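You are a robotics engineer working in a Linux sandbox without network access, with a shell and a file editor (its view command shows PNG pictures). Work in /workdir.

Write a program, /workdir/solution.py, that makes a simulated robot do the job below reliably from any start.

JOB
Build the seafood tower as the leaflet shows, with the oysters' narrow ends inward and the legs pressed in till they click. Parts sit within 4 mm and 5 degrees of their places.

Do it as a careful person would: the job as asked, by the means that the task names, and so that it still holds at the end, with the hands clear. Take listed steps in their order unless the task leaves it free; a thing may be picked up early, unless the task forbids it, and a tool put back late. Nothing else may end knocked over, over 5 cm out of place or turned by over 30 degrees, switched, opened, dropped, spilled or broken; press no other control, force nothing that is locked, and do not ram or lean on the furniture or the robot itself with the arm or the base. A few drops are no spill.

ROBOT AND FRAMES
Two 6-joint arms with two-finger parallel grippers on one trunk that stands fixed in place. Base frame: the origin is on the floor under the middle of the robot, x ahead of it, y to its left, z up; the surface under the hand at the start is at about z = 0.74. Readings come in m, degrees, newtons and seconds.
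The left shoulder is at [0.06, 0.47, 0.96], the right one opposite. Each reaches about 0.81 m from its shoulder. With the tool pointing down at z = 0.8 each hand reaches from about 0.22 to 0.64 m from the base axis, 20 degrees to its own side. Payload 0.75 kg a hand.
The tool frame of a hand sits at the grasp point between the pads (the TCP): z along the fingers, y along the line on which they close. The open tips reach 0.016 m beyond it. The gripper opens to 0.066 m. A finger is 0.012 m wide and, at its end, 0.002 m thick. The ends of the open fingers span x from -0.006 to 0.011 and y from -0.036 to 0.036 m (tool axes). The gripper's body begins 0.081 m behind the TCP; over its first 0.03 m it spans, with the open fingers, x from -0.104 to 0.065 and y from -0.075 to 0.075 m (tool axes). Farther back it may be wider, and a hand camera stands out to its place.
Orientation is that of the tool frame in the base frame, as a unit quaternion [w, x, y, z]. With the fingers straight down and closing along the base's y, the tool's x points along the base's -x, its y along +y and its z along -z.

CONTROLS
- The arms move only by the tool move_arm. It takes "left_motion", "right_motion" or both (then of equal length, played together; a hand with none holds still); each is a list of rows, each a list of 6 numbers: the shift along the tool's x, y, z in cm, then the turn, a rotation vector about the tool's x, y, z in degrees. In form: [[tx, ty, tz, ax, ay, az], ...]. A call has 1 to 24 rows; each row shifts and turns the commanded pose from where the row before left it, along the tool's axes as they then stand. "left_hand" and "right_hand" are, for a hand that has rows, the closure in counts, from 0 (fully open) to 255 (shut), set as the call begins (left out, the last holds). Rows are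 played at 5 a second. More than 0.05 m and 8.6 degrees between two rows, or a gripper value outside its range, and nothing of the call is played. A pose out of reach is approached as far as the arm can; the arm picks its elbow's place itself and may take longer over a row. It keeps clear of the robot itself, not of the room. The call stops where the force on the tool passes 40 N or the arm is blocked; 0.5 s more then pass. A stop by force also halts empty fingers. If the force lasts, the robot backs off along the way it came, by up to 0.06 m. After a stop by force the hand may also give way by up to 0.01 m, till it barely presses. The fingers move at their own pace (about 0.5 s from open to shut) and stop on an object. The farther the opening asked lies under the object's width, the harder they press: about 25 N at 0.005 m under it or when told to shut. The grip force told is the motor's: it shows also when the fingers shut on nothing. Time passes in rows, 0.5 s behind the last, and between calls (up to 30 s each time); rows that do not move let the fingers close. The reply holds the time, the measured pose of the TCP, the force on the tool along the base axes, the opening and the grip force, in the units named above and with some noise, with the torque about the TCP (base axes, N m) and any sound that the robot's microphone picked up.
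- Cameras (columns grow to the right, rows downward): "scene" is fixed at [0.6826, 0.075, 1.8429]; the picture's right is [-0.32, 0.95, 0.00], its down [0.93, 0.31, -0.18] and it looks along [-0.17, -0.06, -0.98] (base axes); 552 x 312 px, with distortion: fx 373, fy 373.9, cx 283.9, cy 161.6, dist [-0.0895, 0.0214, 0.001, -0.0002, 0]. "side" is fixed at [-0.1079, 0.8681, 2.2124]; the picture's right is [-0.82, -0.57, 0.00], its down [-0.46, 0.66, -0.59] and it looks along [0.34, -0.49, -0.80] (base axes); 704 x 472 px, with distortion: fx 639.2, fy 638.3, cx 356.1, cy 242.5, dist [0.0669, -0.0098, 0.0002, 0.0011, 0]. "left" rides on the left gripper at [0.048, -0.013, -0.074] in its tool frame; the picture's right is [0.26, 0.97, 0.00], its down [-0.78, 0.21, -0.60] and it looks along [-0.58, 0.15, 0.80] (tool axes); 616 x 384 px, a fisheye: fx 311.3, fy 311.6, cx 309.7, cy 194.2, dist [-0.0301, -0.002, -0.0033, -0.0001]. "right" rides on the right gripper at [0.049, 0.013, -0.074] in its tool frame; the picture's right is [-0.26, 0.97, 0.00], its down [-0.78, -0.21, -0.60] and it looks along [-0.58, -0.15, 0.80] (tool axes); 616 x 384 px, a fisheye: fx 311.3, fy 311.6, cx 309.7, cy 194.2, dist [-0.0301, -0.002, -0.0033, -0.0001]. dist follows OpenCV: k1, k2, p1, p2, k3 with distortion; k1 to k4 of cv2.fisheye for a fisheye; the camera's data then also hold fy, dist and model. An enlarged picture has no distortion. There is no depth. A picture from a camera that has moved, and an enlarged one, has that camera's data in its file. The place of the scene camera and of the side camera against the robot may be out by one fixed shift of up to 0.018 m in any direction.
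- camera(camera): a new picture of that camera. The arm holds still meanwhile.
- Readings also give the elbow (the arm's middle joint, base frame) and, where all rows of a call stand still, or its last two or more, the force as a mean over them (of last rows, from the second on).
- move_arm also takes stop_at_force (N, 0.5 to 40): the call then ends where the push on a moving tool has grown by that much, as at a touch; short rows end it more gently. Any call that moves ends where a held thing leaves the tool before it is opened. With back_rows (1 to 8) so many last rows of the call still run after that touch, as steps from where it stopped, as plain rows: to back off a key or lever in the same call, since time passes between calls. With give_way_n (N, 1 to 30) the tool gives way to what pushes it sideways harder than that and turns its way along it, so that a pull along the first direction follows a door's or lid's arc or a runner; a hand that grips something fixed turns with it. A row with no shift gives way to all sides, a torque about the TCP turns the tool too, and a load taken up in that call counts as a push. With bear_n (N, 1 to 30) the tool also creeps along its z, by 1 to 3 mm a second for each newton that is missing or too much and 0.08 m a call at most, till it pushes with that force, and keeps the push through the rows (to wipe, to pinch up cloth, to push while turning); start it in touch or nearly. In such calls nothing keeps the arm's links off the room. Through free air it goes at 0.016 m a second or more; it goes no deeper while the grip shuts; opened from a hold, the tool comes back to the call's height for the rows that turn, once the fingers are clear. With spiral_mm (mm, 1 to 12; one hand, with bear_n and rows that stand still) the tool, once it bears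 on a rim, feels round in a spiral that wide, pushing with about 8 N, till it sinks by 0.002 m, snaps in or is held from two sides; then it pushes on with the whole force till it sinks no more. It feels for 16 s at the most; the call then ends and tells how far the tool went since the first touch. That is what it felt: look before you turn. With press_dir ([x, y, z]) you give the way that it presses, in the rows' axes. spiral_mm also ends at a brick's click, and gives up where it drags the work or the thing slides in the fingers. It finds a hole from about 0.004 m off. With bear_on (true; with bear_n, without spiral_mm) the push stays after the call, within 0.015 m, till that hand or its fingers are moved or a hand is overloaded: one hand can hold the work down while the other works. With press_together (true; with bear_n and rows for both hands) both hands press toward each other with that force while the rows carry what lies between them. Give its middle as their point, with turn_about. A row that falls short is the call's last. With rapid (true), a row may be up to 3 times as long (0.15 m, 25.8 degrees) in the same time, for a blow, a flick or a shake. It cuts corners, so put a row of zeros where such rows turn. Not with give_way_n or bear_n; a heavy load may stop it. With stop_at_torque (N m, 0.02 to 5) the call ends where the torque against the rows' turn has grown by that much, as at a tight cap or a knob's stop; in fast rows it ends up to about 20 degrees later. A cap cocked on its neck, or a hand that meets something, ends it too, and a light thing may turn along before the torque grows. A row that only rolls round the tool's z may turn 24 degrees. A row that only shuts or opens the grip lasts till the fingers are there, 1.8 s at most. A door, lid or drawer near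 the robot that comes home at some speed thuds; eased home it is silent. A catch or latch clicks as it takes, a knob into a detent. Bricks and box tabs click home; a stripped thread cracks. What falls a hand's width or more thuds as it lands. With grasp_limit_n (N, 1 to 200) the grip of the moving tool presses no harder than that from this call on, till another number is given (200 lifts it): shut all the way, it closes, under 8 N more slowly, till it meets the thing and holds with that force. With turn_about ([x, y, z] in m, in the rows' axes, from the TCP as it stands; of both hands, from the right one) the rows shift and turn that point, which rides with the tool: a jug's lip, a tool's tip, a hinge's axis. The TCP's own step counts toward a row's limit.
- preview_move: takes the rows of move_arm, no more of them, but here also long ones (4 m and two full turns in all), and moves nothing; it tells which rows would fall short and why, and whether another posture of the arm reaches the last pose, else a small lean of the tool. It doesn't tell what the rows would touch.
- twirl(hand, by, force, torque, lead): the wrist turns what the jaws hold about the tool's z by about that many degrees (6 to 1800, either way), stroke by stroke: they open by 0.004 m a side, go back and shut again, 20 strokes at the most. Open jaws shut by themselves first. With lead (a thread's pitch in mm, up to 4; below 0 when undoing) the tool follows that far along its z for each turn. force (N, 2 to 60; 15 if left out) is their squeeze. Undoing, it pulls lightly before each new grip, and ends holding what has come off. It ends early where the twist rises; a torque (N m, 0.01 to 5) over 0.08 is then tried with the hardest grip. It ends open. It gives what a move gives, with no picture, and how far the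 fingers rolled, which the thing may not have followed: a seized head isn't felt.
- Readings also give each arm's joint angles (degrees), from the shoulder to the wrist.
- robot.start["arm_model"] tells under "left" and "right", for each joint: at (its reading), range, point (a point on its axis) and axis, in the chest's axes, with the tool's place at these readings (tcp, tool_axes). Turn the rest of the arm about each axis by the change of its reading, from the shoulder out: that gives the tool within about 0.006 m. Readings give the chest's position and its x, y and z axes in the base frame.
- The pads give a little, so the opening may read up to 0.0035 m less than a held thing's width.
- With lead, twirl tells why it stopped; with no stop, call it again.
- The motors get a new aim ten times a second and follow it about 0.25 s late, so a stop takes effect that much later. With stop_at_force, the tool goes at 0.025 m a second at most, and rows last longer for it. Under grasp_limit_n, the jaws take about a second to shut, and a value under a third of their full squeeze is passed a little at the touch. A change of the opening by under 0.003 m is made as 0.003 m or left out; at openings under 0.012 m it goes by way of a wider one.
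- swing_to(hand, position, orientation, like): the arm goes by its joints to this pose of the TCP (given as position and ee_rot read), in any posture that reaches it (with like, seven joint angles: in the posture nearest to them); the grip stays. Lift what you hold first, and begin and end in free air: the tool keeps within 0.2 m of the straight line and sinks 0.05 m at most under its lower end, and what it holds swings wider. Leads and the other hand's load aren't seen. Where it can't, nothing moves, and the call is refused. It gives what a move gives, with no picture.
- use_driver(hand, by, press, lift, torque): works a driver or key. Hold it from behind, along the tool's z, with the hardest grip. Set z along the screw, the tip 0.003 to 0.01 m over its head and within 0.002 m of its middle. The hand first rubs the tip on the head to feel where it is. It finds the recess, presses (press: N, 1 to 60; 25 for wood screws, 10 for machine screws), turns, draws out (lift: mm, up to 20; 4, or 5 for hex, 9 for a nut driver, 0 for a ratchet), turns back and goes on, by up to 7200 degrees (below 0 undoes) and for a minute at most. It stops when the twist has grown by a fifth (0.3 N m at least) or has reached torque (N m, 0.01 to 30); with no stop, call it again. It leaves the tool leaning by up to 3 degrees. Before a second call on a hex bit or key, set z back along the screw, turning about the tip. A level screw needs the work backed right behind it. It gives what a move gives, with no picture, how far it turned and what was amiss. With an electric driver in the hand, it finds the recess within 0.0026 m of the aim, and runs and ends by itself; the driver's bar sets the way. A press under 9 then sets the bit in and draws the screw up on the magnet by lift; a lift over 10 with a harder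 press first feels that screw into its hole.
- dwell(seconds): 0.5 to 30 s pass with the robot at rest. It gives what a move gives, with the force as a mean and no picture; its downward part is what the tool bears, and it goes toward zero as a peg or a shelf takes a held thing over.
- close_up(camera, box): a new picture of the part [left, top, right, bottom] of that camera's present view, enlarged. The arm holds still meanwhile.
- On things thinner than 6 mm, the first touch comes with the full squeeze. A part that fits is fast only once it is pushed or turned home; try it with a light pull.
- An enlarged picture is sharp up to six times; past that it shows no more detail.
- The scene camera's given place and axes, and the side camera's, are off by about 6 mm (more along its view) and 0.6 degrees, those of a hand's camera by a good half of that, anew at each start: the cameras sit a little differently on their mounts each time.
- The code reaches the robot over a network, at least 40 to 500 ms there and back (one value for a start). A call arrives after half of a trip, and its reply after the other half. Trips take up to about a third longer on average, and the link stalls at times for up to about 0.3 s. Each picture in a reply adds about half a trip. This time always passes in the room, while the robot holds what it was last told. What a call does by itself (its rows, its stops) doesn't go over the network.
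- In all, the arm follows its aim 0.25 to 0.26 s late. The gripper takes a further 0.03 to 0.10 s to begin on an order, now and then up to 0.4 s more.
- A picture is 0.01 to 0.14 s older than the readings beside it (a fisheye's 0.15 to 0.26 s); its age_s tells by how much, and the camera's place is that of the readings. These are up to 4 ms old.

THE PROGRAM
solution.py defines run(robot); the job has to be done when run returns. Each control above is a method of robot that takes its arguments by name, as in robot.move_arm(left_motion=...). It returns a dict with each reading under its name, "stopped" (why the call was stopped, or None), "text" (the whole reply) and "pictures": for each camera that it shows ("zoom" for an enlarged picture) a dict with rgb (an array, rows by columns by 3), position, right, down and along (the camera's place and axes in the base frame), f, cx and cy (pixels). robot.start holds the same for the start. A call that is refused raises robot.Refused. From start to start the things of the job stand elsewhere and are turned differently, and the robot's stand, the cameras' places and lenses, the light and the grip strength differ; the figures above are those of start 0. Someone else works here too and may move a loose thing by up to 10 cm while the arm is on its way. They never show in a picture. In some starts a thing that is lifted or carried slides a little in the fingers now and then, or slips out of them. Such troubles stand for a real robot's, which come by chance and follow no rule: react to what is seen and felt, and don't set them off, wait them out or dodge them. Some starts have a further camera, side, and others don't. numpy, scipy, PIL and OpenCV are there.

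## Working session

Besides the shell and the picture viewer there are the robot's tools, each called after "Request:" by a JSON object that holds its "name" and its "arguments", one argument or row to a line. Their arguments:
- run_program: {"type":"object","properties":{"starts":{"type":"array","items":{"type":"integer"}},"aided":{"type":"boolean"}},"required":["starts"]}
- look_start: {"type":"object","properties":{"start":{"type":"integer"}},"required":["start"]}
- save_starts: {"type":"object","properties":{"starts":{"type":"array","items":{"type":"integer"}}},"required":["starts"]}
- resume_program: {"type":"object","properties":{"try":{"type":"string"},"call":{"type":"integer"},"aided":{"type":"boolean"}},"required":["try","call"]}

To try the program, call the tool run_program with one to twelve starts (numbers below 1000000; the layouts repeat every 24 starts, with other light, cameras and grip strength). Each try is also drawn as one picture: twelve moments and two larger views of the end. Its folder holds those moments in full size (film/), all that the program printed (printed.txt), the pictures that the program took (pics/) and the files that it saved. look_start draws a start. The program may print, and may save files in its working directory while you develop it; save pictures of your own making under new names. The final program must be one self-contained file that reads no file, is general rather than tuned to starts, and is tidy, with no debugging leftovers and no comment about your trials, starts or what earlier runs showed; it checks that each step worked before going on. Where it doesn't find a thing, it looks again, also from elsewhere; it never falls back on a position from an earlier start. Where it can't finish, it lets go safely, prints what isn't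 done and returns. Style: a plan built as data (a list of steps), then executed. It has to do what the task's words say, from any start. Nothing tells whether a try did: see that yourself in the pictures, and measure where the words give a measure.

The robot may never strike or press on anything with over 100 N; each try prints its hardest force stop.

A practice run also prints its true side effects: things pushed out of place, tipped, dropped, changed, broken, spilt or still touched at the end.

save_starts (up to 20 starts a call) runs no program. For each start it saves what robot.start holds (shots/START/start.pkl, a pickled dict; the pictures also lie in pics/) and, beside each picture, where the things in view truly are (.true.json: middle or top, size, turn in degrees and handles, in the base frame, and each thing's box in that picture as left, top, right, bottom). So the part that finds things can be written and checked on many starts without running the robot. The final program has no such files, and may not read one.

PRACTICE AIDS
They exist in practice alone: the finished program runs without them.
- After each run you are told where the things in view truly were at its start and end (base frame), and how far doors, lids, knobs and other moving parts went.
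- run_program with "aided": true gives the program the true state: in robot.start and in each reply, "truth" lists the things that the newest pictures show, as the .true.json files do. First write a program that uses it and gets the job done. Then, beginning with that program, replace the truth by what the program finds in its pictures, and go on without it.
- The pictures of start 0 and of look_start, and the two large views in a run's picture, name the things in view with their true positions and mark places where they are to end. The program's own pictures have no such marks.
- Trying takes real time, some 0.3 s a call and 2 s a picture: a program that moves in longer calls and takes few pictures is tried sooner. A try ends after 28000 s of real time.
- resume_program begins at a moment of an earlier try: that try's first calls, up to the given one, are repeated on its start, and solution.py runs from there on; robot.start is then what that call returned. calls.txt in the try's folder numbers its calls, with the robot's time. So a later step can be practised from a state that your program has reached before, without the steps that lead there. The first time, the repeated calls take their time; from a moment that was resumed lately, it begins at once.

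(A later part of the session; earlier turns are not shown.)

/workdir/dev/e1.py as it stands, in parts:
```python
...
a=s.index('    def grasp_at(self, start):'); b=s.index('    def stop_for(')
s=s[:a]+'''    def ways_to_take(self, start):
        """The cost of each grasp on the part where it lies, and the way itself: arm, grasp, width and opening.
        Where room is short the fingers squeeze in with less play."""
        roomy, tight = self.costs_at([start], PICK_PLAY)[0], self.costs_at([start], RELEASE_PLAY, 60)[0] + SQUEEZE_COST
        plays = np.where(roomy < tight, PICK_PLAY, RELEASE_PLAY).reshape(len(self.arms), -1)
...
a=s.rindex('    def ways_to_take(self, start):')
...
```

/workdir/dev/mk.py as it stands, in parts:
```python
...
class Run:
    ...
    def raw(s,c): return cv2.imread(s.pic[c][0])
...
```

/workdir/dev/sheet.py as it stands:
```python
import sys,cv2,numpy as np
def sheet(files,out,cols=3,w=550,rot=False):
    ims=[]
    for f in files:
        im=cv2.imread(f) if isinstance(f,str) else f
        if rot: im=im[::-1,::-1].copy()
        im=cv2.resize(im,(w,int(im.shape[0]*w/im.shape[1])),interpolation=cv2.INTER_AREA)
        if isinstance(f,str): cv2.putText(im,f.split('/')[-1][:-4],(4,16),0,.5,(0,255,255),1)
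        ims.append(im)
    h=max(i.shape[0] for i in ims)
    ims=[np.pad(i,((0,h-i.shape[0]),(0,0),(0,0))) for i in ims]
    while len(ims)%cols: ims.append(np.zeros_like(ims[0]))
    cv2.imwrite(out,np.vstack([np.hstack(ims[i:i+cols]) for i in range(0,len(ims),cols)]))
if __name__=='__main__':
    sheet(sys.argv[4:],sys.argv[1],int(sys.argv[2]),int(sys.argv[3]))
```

```bash
cd /workdir/dev; cat pv.py; cat mk.py | head -70; cat ep.py; ls ../runs/042_start167 ; sed -n 485,503p ../runs/042_start167/calls.txt | cut -c1-200
```

```text
"""python pv.py RUN:call[:x,y,z] ... -> montage of the pictures taken at or after those calls, cropped round a point"""
from mk import *
ims=[]
for a in sys.argv[1:]:
    p=a.split(':'); R=Run(p[0]); f=next(f for f in R.fits if f['pic']>=int(p[1])); v=R.view(f)
    im=np.clip(v.image,0,255).astype(np.uint8)[:,:,::-1].copy()
    P=np.array([float(x) for x in p[2].split(',')])/1000 if len(p)>2 else f['out'][:3,3]
    u=np.clip(v.project(P[None])[0].astype(int),0,[616,384]); im=cv2.copyMakeBorder(im,200,200,200,200,0)
    im=cv2.resize(im[u[1]+110:u[1]+290,u[0]+80:u[0]+320],(400,300),interpolation=cv2.INTER_CUBIC); cv2.putText(im,f'{p[0][4:]} {f["pic"]}',(5,20),0,.6,(0,0,255),2); ims.append(im)
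while len(ims)%3: ims.append(ims[0]*0)
cv2.imwrite('/workdir/viz/a.png',np.vstack([np.hstack(ims[i:i+3]) for i in range(0,len(ims),3)]))
"""helpers for model building"""
import sys; sys.path.insert(0,'/workdir/dev')
import pickle, numpy as np
exec(''.join(open(f'/workdir/dev/src/{f}.py').read() for f in ('p1_core','p2_fit','p3_models','p4_arm','p5_room','p6_job','p7_job','rec')))
np.set_printoptions(suppress=True, precision=2, linewidth=170)
from sheet import sheet
def rd(o,h):
    w,x,y,z=o[h+'_ee_rot']; return pose(o[h+'_position'],Rotation.from_quat([x,y,z,w]).as_matrix())
def mount(h):
    s=SIDE[h]; R=np.array([[0.2572*s,0.9664,0],[-0.7755,0.2064*s,-0.5967],[-0.5767,0.1535*s,0.8024]]).T
    u,_,vt=np.linalg.svd(R); return pose([0.0485,-0.0130*s,-0.0737],u@vt)
def truecam(h,frame,x):
    T=frame@inverse(mount(h)); T=shifted(forward(h,joints_for(h,T)+x[:6]),x[6:9]); return T@pose(x[9:12])@mount(h),T
def calib(s,h):
    rows=[r for r in pickle.load(open('/workdir/dev/cal0.pkl','rb'))[s] if r['h']==h]
    def f(x):
        o=[]
        for r in rows:
            C,_=truecam(h,pose(r['pc'],r['Rcam']),x); D=inverse(pose(r['pt'],r['Rt']))@C
            o.append(np.r_[(carry(D,[0,0,.14])-[0,0,.14])*1000,turn_of(D[:3,:3])/DEG*3])
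        return np.r_[np.ravel(o),x[:6]*10,x[6:]*30]
    return least_squares(f,np.zeros(12)).x
def draw(view,outline,frame,reach=1.5*MM,k=1):
    im=cv2.resize(np.clip(view.image,0,255).astype(np.uint8)[:,:,::-1],None,fx=k,fy=k,interpolation=cv2.INTER_CUBIC).copy(); eye=(inverse(frame)@view.frame)[:3,3]
    for pc in outline:
        for u in view.project(carry(frame,pc.seen_from(eye)[0])): cv2.circle(im,tuple(np.clip(np.round(((u+.5)*k-.5)*8),-1e5,1e5).astype(int)),10,(255,0,255),-1,cv2.LINE_AA,3)
    for u in find_edges(view,outline,frame,reach)[1]: cv2.circle(im,tuple(np.round(((u+.5)*k-.5)*8).astype(int)),6,(0,255,0),-1,cv2.LINE_AA,3)
    return im
def objviews(name):
    L=pickle.load(open('/workdir/runs/009_start9/log.pkl','rb')); out=[]; X={}
    for i,(n,k,o) in enumerate(L):
        if n=='obj' and o[0]==name:
            h=o[1]; X.setdefault(h,None); X[h]=calib(9,h) if X[h] is None else X[h]
            v=View(L[i-1][2]['pictures']['zoom'],np.array([1.02,.99,1.0])); v.frame,v.tool=truecam(h,v.frame,X[h]); out.append(v)
    return out
def refine(views,frames,make,p0,sig,reaches=(3,2,1.2,1,.8,.6),vs=(.4,.4,.4,.1,.1,.1),extra=None):
    """fit model parameters p (mm) and small per-view pose changes"""
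    p=np.array(p0,float); n=len(p); d=np.zeros((len(views),6)); sig=np.broadcast_to(sig,n); sc=np.array([MM]*3+[DEG]*3)
    F=lambda i,d:frames[i]@pose(d[i,:3]*MM,spin(d[i,3:]*DEG))
    for reach in reaches:
        obs=[]
        for i,v in enumerate(views):
            eye=(inverse(F(i,d))@v.frame)[:3,3]
            for j,pc in enumerate(make(p)):
                full=pc.points if not isinstance(pc,Tube) else pc.seen_from(eye)[0]
                if not len(pc.seen_from(eye)[0]): continue
                P,uv,nn,s,_=find_edges(v,[pc],F(i,d),reach*MM)
                if len(P): obs.append((i,j,eye,np.linalg.norm(P[:,None]-full[None],axis=2).argmin(1),uv,nn,s,len(full)))
        def f(x):
            m=make(x[:n]); dd=x[n:].reshape(-1,6); o=[]
            for i,j,eye,idx,uv,nn,s,cnt in obs:
                full=m[j].points if not isinstance(m[j],Tube) else m[j].seen_from(eye)[0]
                if len(full)!=cnt: o.append(np.zeros(len(idx))); continue
                r=((views[i].project(carry(F(i,dd),full[idx]))-uv)*nn).sum(1)/s/MM/(reach*.25)
                o.append(np.sign(r)*np.sqrt(np.log1p(r*r)))
            return np.concatenate(o+[(x[:n]-p0)/sig,(dd/vs).ravel()]+([extra(x[:n])] if extra else []))
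        r=least_squares(f,np.r_[p,d.ravel()],max_nfev=5,diff_step=None); p=r.x[:n]; d=r.x[n:].reshape(-1,6)
    print('points',sum(len(o[3]) for o in obs),'rms',np.sqrt(np.mean(r.fun**2))*reach*.25)
    return p,[F(i,d) for i in range(len(views))]
def ortho(v,frame,half,step=0.15*MM,grid=10):
    line=np.arange(-int(half/step),int(half/step)+1)*step
    x,y=np.meshgrid(line,-line)
    im=sample(np.ascontiguousarray(np.clip(v.image,0,255).astype(np.uint8)[:,:,::-1]),v.project(carry(frame,np.stack([x,y,0*x],-1)))).copy()
    n=int(half/step)
    if grid:
      for g in range(-int(half/MM/grid),int(half/MM/grid)+1):
        for h in range(-int(half/MM/grid),int(half/MM/grid)+1):
            cv2.circle(im,(n+round(g*grid*MM/step),n-round(h*grid*MM/step)),3 if g==h==0 else 1,(255,0,0),-1)
    return im
def star(radii,z,a=1,b=1,x=0,y=0):
from mk import *
def view_at(R,job,pc):
    file,h,pic=R.pic[pc]; arm=[a for a in job.arms if a.hand==h][0]
    class Rb:
        pictures=0
        def camera(s,camera): return dict(pictures={h:dict(pic,rgb=R.raw(pc)[:,:,::-1])})
    arm.robot=Rb(); arm.hear(R.calls[max(i for i in R.calls if i<pc and R.calls[i][0]!='camera')][2]); return arm.look()
def state_before(R,c):
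    return job_at(R,[k for n,k,o in R.log if n=='state' and 'arms' in o and (k=='ready' or int(k)<=c)][-1])
calls.txt
film
film.png
log.pkl
notes.txt
pics
printed.txt
solution.py
485 1026.5 s move_arm
486 1028.5 s move_arm
487 1030.6 s move_arm
488 1031.6 s move_arm
489 1032.4 s move_arm
490 1034.3 s move_arm
491 1035.9 s dwell
492 1037.4 s move_arm
493 1039.8 s move_arm
494 1039.9 s camera
495 1044.5 s move_arm
496 1044.6 s camera
497 1050.4 s move_arm
498 1050.5 s camera
499 1053.0 s move_arm
500 1053.1 s camera
501 1057.7 s move_arm
502 1057.8 s camera
503 1063.6 s move_arm
```

```bash
cd /workdir/dev; cat src/p3_models.py; cat src/rec.py | head -100
```

```text
# ---------------------------------------------------------------- the parts (sizes in mm, origin under the middle)

THIRDS = np.arange(3) * 120 * DEG
SIXTHS = (np.arange(6) * 60 + 30) * DEG
ROUND = np.arange(24) * 15 * DEG
# Points along a prawn from head to tail, and its radius at each.
PRAWN_SPINE = CubicSpline(range(6), [(17.1, -5, 7.5), (12.5, 5.3, 8.1), (1, 9.3, 7.8), (-12.7, 7.7, 6.8),
                                     (-20.7, 0, 5), (-14.6, -11.6, 3.1)])(np.linspace(0, 5, 24)) * MM


def upright(x, y, low, high, count, yaw=0.0):
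    return np.c_[np.full(count, x), np.full(count, y), np.linspace(low, high, count)] @ rot_z(yaw).T * MM


def solid(low, high, length, width=None, taper=0.0, x=0.0, yaw=0.0):
    """Corners of an upright prism on an egg curve."""
    count = 12 if length < 50 else 36
    return np.vstack([oval(x, 0, z, length, width, taper, yaw, count) for z in (low, high)])


class Kind:
    """What a part looks like and how it is taken.

    face: its flat edges, by which it is searched for; sides: further edges; solids: the room it takes;
    period: the turn after which it looks the same (0: round); grain: the size of its details;
    sure: the share of matched outline that tells it from other things; holds: the ways to take it (heading
    of the hand, grip point, width, cost); force: of the grip; depth: how far it slides into or over its mate;
    backs: where fingertips may bear on it to drag it."""

    def __init__(self, name, face, sides, solids, period, grain, sure=0.7, holds=(), force=0, depth=0, backs=()):
        self.name, self.face, self.outline, self.solids = name, face, face + sides, solids
        self.period, self.grain, self.depth = period * DEG, grain * MM, depth * MM
        self.sure, self.holds, self.force, self.backs = sure, holds, force, np.array(backs) * MM
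        self.turns = np.arange(0, 359, period) * DEG if period else ROUND
        self.radius = max(np.linalg.norm(body[:, :2], axis=1).max() for body in solids)
        self.proper, self.forms, self.up, self.crisp = self, [self], UP, True


class Upset(Kind):
    """A part as it lies after a fall: proper is the kind that it is, and up the way that its top faces.
    A shell's outline is not crisp enough to tell its tilt, and a glossy one is searched for by its colour too."""

    def __init__(self, proper, how, up, face, sides, body, holds, backs=()):
        backs = backs or [body[body[:, 2] > body[:, 2].max() - 2 * MM].mean(0) / MM]
        super().__init__(f"{proper.name} {how}", face, sides, [body], 360, 1, holds=holds, force=proper.force, backs=backs)
        self.proper, self.up, self.crisp = proper, np.array(up), face[0].edge == "prawn"
        if face[0].edge == "gloss":
            self.face = face + [Ring("slate", 0.6 * face[0].points[::2] + 0.4 * body.mean(0))]
        proper.forms.append(self)


def cup(length, width, taper, depth):
    """Points on a shell that lies with its rim down."""
    return np.vstack([oval(0, 0, depth * part, length * size, width * size, taper)
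                      for part, size in ((0.05, 1), (0.28, 0.95), (0.5, 0.87), (0.78, 0.72), (1, 0.55))])


def on_flank(roll, pitch, side, shell, meat, edges):
    """A shell that lies on one of its flanks and faces along y: the way that its top faces, its edges and its body."""
    rotation = rot_x(-roll * DEG) @ rot_z(pitch * side * DEG - 90 * (side - 1) * DEG) @ rot_x(np.pi)
    shell, meat, up = shell @ rotation.T, meat @ rotation.T, -rotation[:, 2]
    foot = [0, np.ptp(shell[:, 1]) / 2 + shell[:, 1].min(), shell[:, 2].min()]
    return up, [Hull(edges[0], shell - foot), Hull(edges[1], meat - foot, up)], [], shell - foot


def holds(grip, width, headings=range(0, 180, 15), cost=0):
    return [(heading + flip, np.array(grip) * MM, width * MM, cost) for heading in headings for flip in (0, 180)]


def awry(length, width, height, cost):
    """Holds on an oval body at the headings between its axes, for when no better one can be had."""
    return [hold for heading in (22, 45, 68) for hold in
            holds((0, 0, height), round(np.hypot(length * np.sin(heading * DEG), width * np.cos(heading * DEG))),
                  [heading, -heading], cost)]


def curl(side):
    """The flat edge and the body of a prawn that curls to this side."""
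    body = Tube("prawn", PRAWN_SPINE * [1, side, 0] + 8.5 * MM * UP, PRAWN_SPINE[:, 2])
    one, other = body.seen_from(9 * UP)[0].reshape(2, -1, 3)
    return [Ring("prawn", np.vstack([one, other[::-1]]), (0, 0))], [body]


def arch(roll):
    """A prawn that stands on its head and its tail: the way that its top faces, its edge and its body."""
    ball = np.vstack([oval(0, 0, np.sin(rise), np.cos(rise), count=8) for rise in np.arange(-72, 73, 36) * DEG]) / MM
    body = np.vstack([(x, y, 0) + radius * ball for x, y, radius in PRAWN_SPINE[::2]]) @ rot_x(roll * DEG).T
    body -= body[:, 2].min() * UP
    return rot_x(roll * DEG)[:, 2], [Hull("prawn", body)], [], body


def prawn_backs(side):
    return [(1, 9 * side, 15), (15, 0, 15), (-13, 7 * side, 14)]


PLATTER = Kind(
    "platter",
    [Ring("bed", oval(95, 0, 20, 38.3, 24.4, yaw=yaw, count=24)) for yaw in SIXTHS]
    + [Ring("bed", oval(-112, 0, 20, 22.5, yaw=yaw, count=20)) for yaw in THIRDS]
    + [Ring("bed", oval(0, 0, 20, 27.9, count=24))],
    [Ring("steel", oval(0, 0, 30.3, 150, count=120), (-9, 0.3))]
    + [Ring("brass", oval(103, 0, 40, 9.7, yaw=yaw, count=16), (-9, 0)) for yaw in THIRDS]
    + [Tube("brass", upright(103, 0, 27, 37, 4, yaw), 9.5 * MM) for yaw in THIRDS],
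    [solid(0, 30, 150), solid(0, 20, 141)] + [solid(20, 40, 10, x=103, yaw=yaw) for yaw in THIRDS], period=120, grain=4)
DISH = Kind(
    "small dish",
    [Ring("bed", oval(51, 0, 10.5, 30.5, 23.6, yaw=yaw, count=24)) for yaw in THIRDS]
    + [Ring("bed", oval(-51, 0, 10.5, 28.5, 15.6, yaw=yaw, count=24)) for yaw in THIRDS],
    [Ring("steel", oval(0, 0, 20.8, 90.1, count=72), (-9, 0.3))]
    + [Ring("brass", oval(103, 0, 18.6, 10.6, yaw=yaw, count=16), (-9, 0.1)) for yaw in THIRDS],
    [solid(0, 11, 90), solid(11, 66, 10.5)] + [solid(11, 19, 11, x=103, yaw=yaw) for yaw in THIRDS],
    period=120, grain=3, holds=holds((0, 0, 60), 21), force=200, depth=14)
LEG = Kind(
    "leg", [Ring("brass", oval(0, 0, 127, 7.25, count=48), (-9, 0.03))],
    [Tube("rod", upright(0, 0, 25, 120, 20), 7 * MM), Tube("brass", upright(0, 0, 132, 137, 3), 3.6 * MM)],
    [solid(0, 142, 7)], period=0, grain=1.5, holds=holds((0, 0, 72), 14), force=200, depth=20)
LEG_SHOULDER = 127 * MM * UP
LEG_FOOT = [Ring("rod", oval(0, 0, 1.2, 4.9, count=24), (0.05, 9)), Ring("rod", oval(0, 0, 20, 7, count=24), (0.02, 9)),
            Tube("rod", upright(0, 0, 1.5, 5, 3), 4.9 * MM), Tube("rod", upright(0, 0, 21, 70, 20), 7 * MM)]
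POT = Kind(
    "sauce pot", [Ring("sauce", oval(0, 0, 27, 22.3), (-9, 0))],
    [Ring("steel", oval(0, 0, 34, 25.2), (-9, 0)), Ring("sauce", oval(0, 0, 34, 21.8), (0.3, 9))],
    [solid(0, 34, 25)], period=0, grain=3, sure=0.8, holds=holds((0, 0, 28), 50), force=15)
LEMON = Kind(
    "lemon half", [Ring("peel", oval(0, 0, 23, 22.9, count=48), (-9, 0.25))],
    [Ring("pith", oval(0, 0, 23, 21.3), within=0.16)],
    [solid(0, 23, 23)], period=0, grain=2, sure=0.85, holds=holds((0, 0, 27), 46), force=5)
OYSTER = Kind(
    "oyster",
    [Ring("meat", oval(-0.2, 0, 19.5, 25.9, 15.1, 0.356), (-0.8, 9)),
     Ring("mantle", oval(0, 0, 18.1, 30.1, 18.1, 0.331), (-9, 0.5)),
     Ring("light", oval(0, 0, 22, 37.5, 21.8, 0.366), (-9, 0.25))], [],
    [solid(0, 22, 38, 22.5, 0.36)], period=360, grain=1.5, holds=holds((7, 0, 25), 45, [0]), force=10,
    backs=[(2, 0, 22)])
MUSSEL = Kind(
    "mussel", [Ring("mussel", oval(-0.4, 0, 15.7, 19.2, 9.1, 0.353, count=60), (-0.8, 9))], [],
    [solid(0, 18, 27.5, 13, 0.4)], period=360, grain=1.5, sure=0.88, force=8, backs=[(2, 0, 18), (11, 0, 18), (-9, 0, 18)],
    holds=holds((5, 0, 21.5), 27, [0]) + holds((4, 0, 21), 36, [-20, 20], 90) + holds((0, 0, 21), 55, [75, 90, 105], 120)
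    + holds((2, 0, 21), 48, [-55, -38, 38, 55], 200))
PRAWN = Kind(
    "prawn", *curl(1), [solid(0, 16, 27, 18)], period=360, grain=1.5, sure=0.75, force=5, backs=prawn_backs(1),
    holds=holds((0, 1.5, 18.5), 32, [3]) + holds((0, 0, 18), 52, [90], 60) + awry(52, 34, 18, 260))

OYSTER_CUP, MUSSEL_CUP = cup(37.5, 23.2, 0.36, 22), cup(27.4, 13.2, 0.38, 18)
MUSSEL_MEAT = np.vstack([oval(-0.4, 0, 1, 18.8, 8.2, 0.353), oval(-0.4, 0, -1.7, 13.9, 5.2, 0.353)])
OYSTER_MEAT = np.vstack([oval(-0.2, 0, 2.5, 25.9, 15.1, 0.356), oval(-0.2, 0, -0.5, 18.1, 10.6, 0.356)])
PRAWN_OVER = Upset(PRAWN, "upside down", -UP, *curl(-1), PRAWN.solids[0],
                   holds((0, -1.5, 17), 32, [-3]) + holds((0, 0, 17), 52, [90], 60) + awry(52, 34, 17, 260), prawn_backs(-1))
PRAWNS_ARCHED = [Upset(PRAWN, "on its ends", *arch(roll), holds((0, 0, 19), 52, [90]) + holds((0, 0, 30), 22, [0], 60))
                 for roll in (70, 110)]
OYSTER_OVER = Upset(OYSTER, "upside down", -UP, [Hull("crust", OYSTER_CUP)], [], OYSTER_CUP, holds((7, 0, 17), 45, [0]))
OYSTERS_TIPPED = [Upset(OYSTER, "on its side", *on_flank(54, -4, side, OYSTER_CUP, OYSTER_MEAT, ("crust", "meat")),
                        holds((0, 0, 24), 40, [0])) for side in (1, -1)]
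MUSSEL_OVER = Upset(MUSSEL, "upside down", -UP, [Hull("gloss", MUSSEL_CUP)], [], MUSSEL_CUP,
                    holds((5, 0, 17), 26, [0]) + holds((0, 0, 17), 53, [90], 90) + awry(55, 27, 17, 260))
MUSSELS_TIPPED = [Upset(MUSSEL, "on its side", *on_flank(roll, pitch, side, MUSSEL_CUP, MUSSEL_MEAT, ("gloss", "mussel")),
                        holds((0, 6, 19), 53, [90]) + holds((0, 0, 19), 22, [0], 60) + awry(55, 22, 19, 260))
                  for roll, pitch in ((83, 10), (62, 2)) for side in (1, -1)]
MUSSEL_LEANING = Upset(MUSSEL, "leaning", UP, [Ring("mussel", oval(0, 0, 15, 19, 5.6, 0.35, count=48))], [],
                       solid(0, 22, 27.5, 15, 0.3),
                       holds((5, 0, 18), 33, [0]) + holds((0, 0, 20), 53, [90], 90) + awry(55, 30, 19, 260))


import pickle, traceback, time, base64, zlib
np.set_printoptions(suppress=True, precision=2, linewidth=200)
LOG = []
NOTES = []
def fmt(a):
    return ' '.join(f'{x:.2f}' if isinstance(x, (float, np.floating)) else str(x) for x in a)
def note(*a):
    NOTES.append(f'{CUR.calls if CUR else 0} {fmt(a)}')
def note_fit(view, hidden, kind, guess, slack, reach, fit, score=None):
    if CUR is None: return
    LOG.append(('fit', dict(n=getattr(view, 'number', None), frame=view.frame, hidden=hidden, kind=kind.name, guess=guess, slack=slack, reach=reach, out=fit.frame, share=fit.share, matched=fit.matched, score=score, clear=zlib.compress(view.clear.astype(np.uint8).tobytes(), 1)), None))
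    if slack is not FOUND: note('  fit', kind.name, f'{fit.share:.2f}', fit.matched, (inverse(guess) @ fit.frame)[:3, 3] / MM, turn_of((inverse(guess) @ fit.frame)[:3, :3]) / DEG)
CUR = None
import builtins
if __name__ != 'mk':
    def print(*a): pass
class Rec:
    def __init__(s, r):
        global CUR
        CUR = s; s.r = r; s.start = r.start; s.calls = 0; s.pictures = 0; s.Refused = r.Refused
        LOG.append(('start', {}, s.strip(r.start)))
    def strip(s, o):
        o = dict(o); o['pictures'] = {c: {k: v for k, v in p.items() if k != 'rgb'} for c, p in o.get('pictures', {}).items()}; return o
    def __getattr__(s, n):
        f = getattr(s.r, n)
        def g(**k):
            s.calls += 1; s.pictures += n in ("camera", "close_up")
            o = f(**k); LOG.append((n, k, s.strip(o)))
            extra = [l for l in o['text'].split('\n') if not (l.startswith(('t:', 'left_', 'right_', 'chest', 'taken', 'truth', 'stops so far')) or 'joints allow' in l)]
            if extra and n != 'preview_move': note('  >>', ' | '.join(extra)[:300])
            return o
        return g
def dump(job, name):
    kinds = {id(k): n for n, k in globals().items() if isinstance(k, Kind)} | {id(k): f'MUSSELS_TIPPED[{i}]' for i, k in enumerate(MUSSELS_TIPPED)} | {id(k): f'OYSTERS_TIPPED[{i}]' for i, k in enumerate(OYSTERS_TIPPED)} | {id(k): f'PRAWNS_ARCHED[{i}]' for i, k in enumerate(PRAWNS_ARCHED)}
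    idx = lambda c: None if c is None else ('arm', job.arms.index(c)) if c in job.arms else ('thing', job.things.index(c))
    st = dict(arms=[{k: v for k, v in a.__dict__.items() if k != 'robot'} for a in job.arms], bare=zlib.compress(np.packbits(job.bare).tobytes()), stocked=zlib.compress(np.packbits(job.stocked).tobytes()), passed=[PLAN.index(s) for s in job.passed],
              things=[(kinds[id(t.kind)], t.local, idx(t.carrier), None if t.step is None else PLAN.index(t.step), t.taken_from, t.gripped) for t in job.things], call=job.robot.calls)
    LOG.append(('state', name, copy.deepcopy(st))); note('STATE', name)
def checkpoint(job, step):
    if CUR is not None: dump(job, CUR.calls)
def restore(robot, st, plan=None):
    init = Arm.__init__; Arm.__init__ = lambda s, r, h: setattr(s, 'sounds', '')
    job = Job(robot, plan or PLAN); job.surveyed = True; Arm.__init__ = init
    for a, d in zip(job.arms, st['arms']):
        a.__dict__.update(d); a.robot = robot
        if 'command' not in d or 'lag' in d: a.command = a.angles - d['lag']
    bare = st['bare'] if not isinstance(st['bare'], bytes) else np.frombuffer(zlib.decompress(st['bare']), np.uint8)
    job.bare = np.unpackbits(bare)[:MAP_SHAPE[0] * MAP_SHAPE[1]].reshape(MAP_SHAPE).astype(bool)
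    if 'stocked' in st: job.stocked = np.unpackbits(np.frombuffer(zlib.decompress(st['stocked']), np.uint8))[:MAP_SHAPE[0] * MAP_SHAPE[1]].reshape(MAP_SHAPE)
    job.things = [Thing(eval(t[0].replace('MUSSEL_TIPPED', 'MUSSELS_TIPPED[0]')), t[1]) for t in st['things']]; job.passed = {PLAN[i] for i in st.get('passed', [])}
    for t, (k, l, c, s, *more) in zip(job.things, st['things']):
        t.carrier = None if c is None else job.arms[c[1]] if c[0] == 'arm' else job.things[c[1]]
        t.step = None if s is None else PLAN[s]
        if more: t.taken_from, t.gripped = more
    job.platter = job.things[0]; job.get_ready = lambda: None
    robot.calls = st['call']; LOG.append(('resume', st['call'], None))
    return job
def main(robot):
    job = restore(robot, STATE) if 'STATE' in globals() else Job(robot, PLAN)
    ready = job.get_ready
    def get_ready():
        ready()
        for t in job.things: note('thing', t.kind.name, t.frame[:3, 3] * 1000, yaw_of(t.frame) / DEG)
        dump(job, 'ready'); setup(job)
    job.get_ready = get_ready
    try: job.work()
    except (Trouble, robot.Refused) as trouble: builtins.print(f"stopping: {trouble}")
    job.finish()
    if job.undone(): builtins.print('not done:', len(job.undone()), job.undone()[0])
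    o = robot.dwell(seconds=1); o = robot.r.camera(camera='scene')
    if 'truth' in o: LOG.append(('state', 'truth', {'truth': o['truth']})); note('EVAL', evaluate(o['truth'])); builtins.print(sum('TROUBLE' in n for n in NOTES), 'troubles', NOTES[-1])
def setup(job): pass
def run(robot):
    robot = Rec(robot); t0 = time.time(); c0 = time.process_time()
    try: main(robot)
    except Exception: builtins.print(traceback.format_exc()[-900:])
    finally:
        note('END real', time.time() - t0, 'cpu', time.process_time() - c0)
        pickle.dump(LOG, open('log.pkl', 'wb')); open('notes.txt', 'w').write('\n'.join(NOTES) + '\n')
def evaluate(T):
    """worst misplacement per kind from a truth list"""
    T = T['things'] if isinstance(T, dict) else T
    fr = lambda t, d=0: flat(*t['centre'][:2], t['foot_top_z'][0], (t['yaw'] + d) * DEG)
    P = [fr(t, 90) for t in T if 'platter' in t['name']][0]; D = [fr(t, 90) @ flat(-.0105, 0, 0) for t in T if 'small ice' in t['name']]
    out = []
    for name, kind in (('sauce pot', POT), ('oyster', OYSTER), ('lemon half', LEMON), ('small ice dish', DISH), ('prawn', PRAWN), ('mussel', MUSSEL)):
        es = []
        for t in T:
            if t['name'] == name:
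                F = D[0] if kind is DISH else fr(t); best = None
                for s in PLAN:
                    if s.kind is kind:
                        e = inverse((P if s.base is PLATTER else D[0]) @ s.place) @ F
                        r = (np.linalg.norm(e[:2, 3]) / MM, wrap(yaw_of(e), kind.period) / DEG if kind.period else 0, e[2, 3] / MM, t['tilt'])
                        best = r if best is None or r < best else best
                es.append(best)
        if es: es = np.array(es); out.append(f'{name[:2]}{len(es)} {es[:, 0].max():.1f}mm {np.abs(es[:, 1]).max():.0f}deg z{np.abs(es[:, 2]).max():.0f} t{es[:, 3].max():.0f}')
    return ' | '.join(out)
```

```bash
cd /workdir/dev; export OMP_NUM_THREADS=1; grep -E '^(47[9]|48[0-9]|49[0-9]|50[0-6]) ' ../runs/042_start167/notes.txt | cut -c1-220; ls ../runs/042_start167/film ../runs/042_start167/pics | head -30; python - <<'E'
from mk import *
R=Run('042_start167')
ims=[]
for c in (482,494,496,498,500,502,756,760,772):
    pc=min(k for k in R.pic if k>=c)
    im=R.raw(pc).copy(); cv2.putText(im,str(pc),(5,20),0,.6,(0,0,255),2); ims.append(cv2.resize(im,(616,384)))
cv2.imwrite('/workdir/viz/a.png',np.vstack([np.hstack(ims[i:i+3]) for i in range(0,9,3)]))
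E
```

```text
479 STATE 479
479 plan leg right -10 0 14.00 29.00 2.55 5.05
482   fit leg 0.62 45 [5.05 0.68 0.01] [ 0. -0. -0.]
482   fit leg 0.62 45 [ 0.02 -0.   -0.02] [ 0. -0.  0.]
487 pick 1.28 [-0.04 -0.47 -1.19] -0.80
489 gap 13.90
490   >> stopped in row 8 (right hand): the held thing left the tool; the commanded pose is now the measured one
490 TROUBLE the right arm stopped in row 8 (right hand): the held thing left the tool; the commanded pose is now the measured one
490 STATE 490
494   fit leg 0.57 41 [ 0.02 -0.01 -0.12] [-0.  0.  0.]
494   fit leg 0.49 35 [ 0.01 -0.    0.01] [-0. -0.  0.]
494   fit leg 0.38 27 [ 1.57 -0.38 -0.  ] [-0.  0.  0.]
494   fit leg 0.26 19 [ 0.01 -0.    0.  ] [-0.  0.  0.]
494   fit leg 0.15 11 [-0.03  0.01 -0.  ] [-0.  0. -0.]
494   fit leg 0.15 11 [ 4.3  -0.99  0.02] [ 0.  0. -0.]
494   fit leg 0.07 5 [ 0.1   0.02 -0.  ] [-0.  0. -0.]
496   fit leg 1.00 31 [ 0.  -0.   0.1] [ 0. -0.  0.]
496   fit leg 0.10 6 [-0.07 -0.04  0.  ] [-0.  0.  0.]
496 plan leg right -5 0 14.00 29.00 1.22 2.22
498   fit leg 0.50 36 [ 3.42  1.08 -0.14] [-0. -0.  0.]
498   fit leg 0.56 40 [ 0.09 -0.02 -0.13] [-0. -0.  0.]
498   fit leg 0.50 36 [ 0.05 -0.01 -0.15] [-0. -0.  0.]
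498   fit leg 0.50 36 [-0.03 -0.01 -0.15] [-0. -0.  0.]
498   fit leg 0.50 36 [ 0.06  0.05 -0.15] [-0. -0.  0.]
498   fit leg 0.31 22 [-0.12 -1.72 -0.  ] [ 0. -0. -0.]
500   fit leg 0.60 43 [ 0.02 -0.01 -0.12] [-0.  0.  0.]
500   fit leg 0.56 40 [ 0.01  0.02 -0.04] [ 0. -0.  0.]
500   fit leg 0.60 43 [ 6.19 -1.32 -0.08] [-0.  0.  0.]
500   fit leg 0.24 17 [ 0.05 -0.01  0.02] [-0.  0. -0.]
500   fit leg 0.16 12 [-0.46  0.   -0.  ] [-0.  0. -0.]
500   fit leg 0.15 11 [ 4.5  -1.1   0.02] [-0.  0. -0.]
500   fit leg 0.12 9 [ 3.05 -1.    0.01] [-0.  0. -0.]
502   fit leg 0.83 29 [ 0.   -0.    0.07] [ 0. -0.  0.]
502   fit leg 0.42 20 [-0.01  0.01 -0.02] [-0.  0. -0.]
502 TROUBLE the leg was not where it had been
502 STATE 502
502 plan leg right -5 0 14.00 29.00 1.22 2.22
504   fit leg 0.49 36 [ 1.46  0.26 -0.03] [-0.  0. -0.]
506   fit leg 0.26 19 [ 0.07 -0.01 -0.  ] [-0.  0.  0.]
506   fit leg 0.17 12 [ 2.89 -0.58  0.01] [-0.  0.  0.]
506   fit leg 0.12 9 [ 4.05 -0.88  0.02] [ 0.  0. -0.]
../runs/042_start167/film:
00_0s.png
01_63s.png
02_134s.png
03_186s.png
04_293s.png
05_456s.png
06_703s.png
07_916s.png
08_1129s.png
09_1320s.png
10_1633s.png
11_1853s.png

../runs/042_start167/pics:
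000_left.json
000_left.png
000_right.json
000_right.png
000_scene.json
000_scene.png
000_side.json
000_side.png
004_right.json
004_right.png
006_right.json
006_right.png
009_right.json
009_right.png
012_right.json
```

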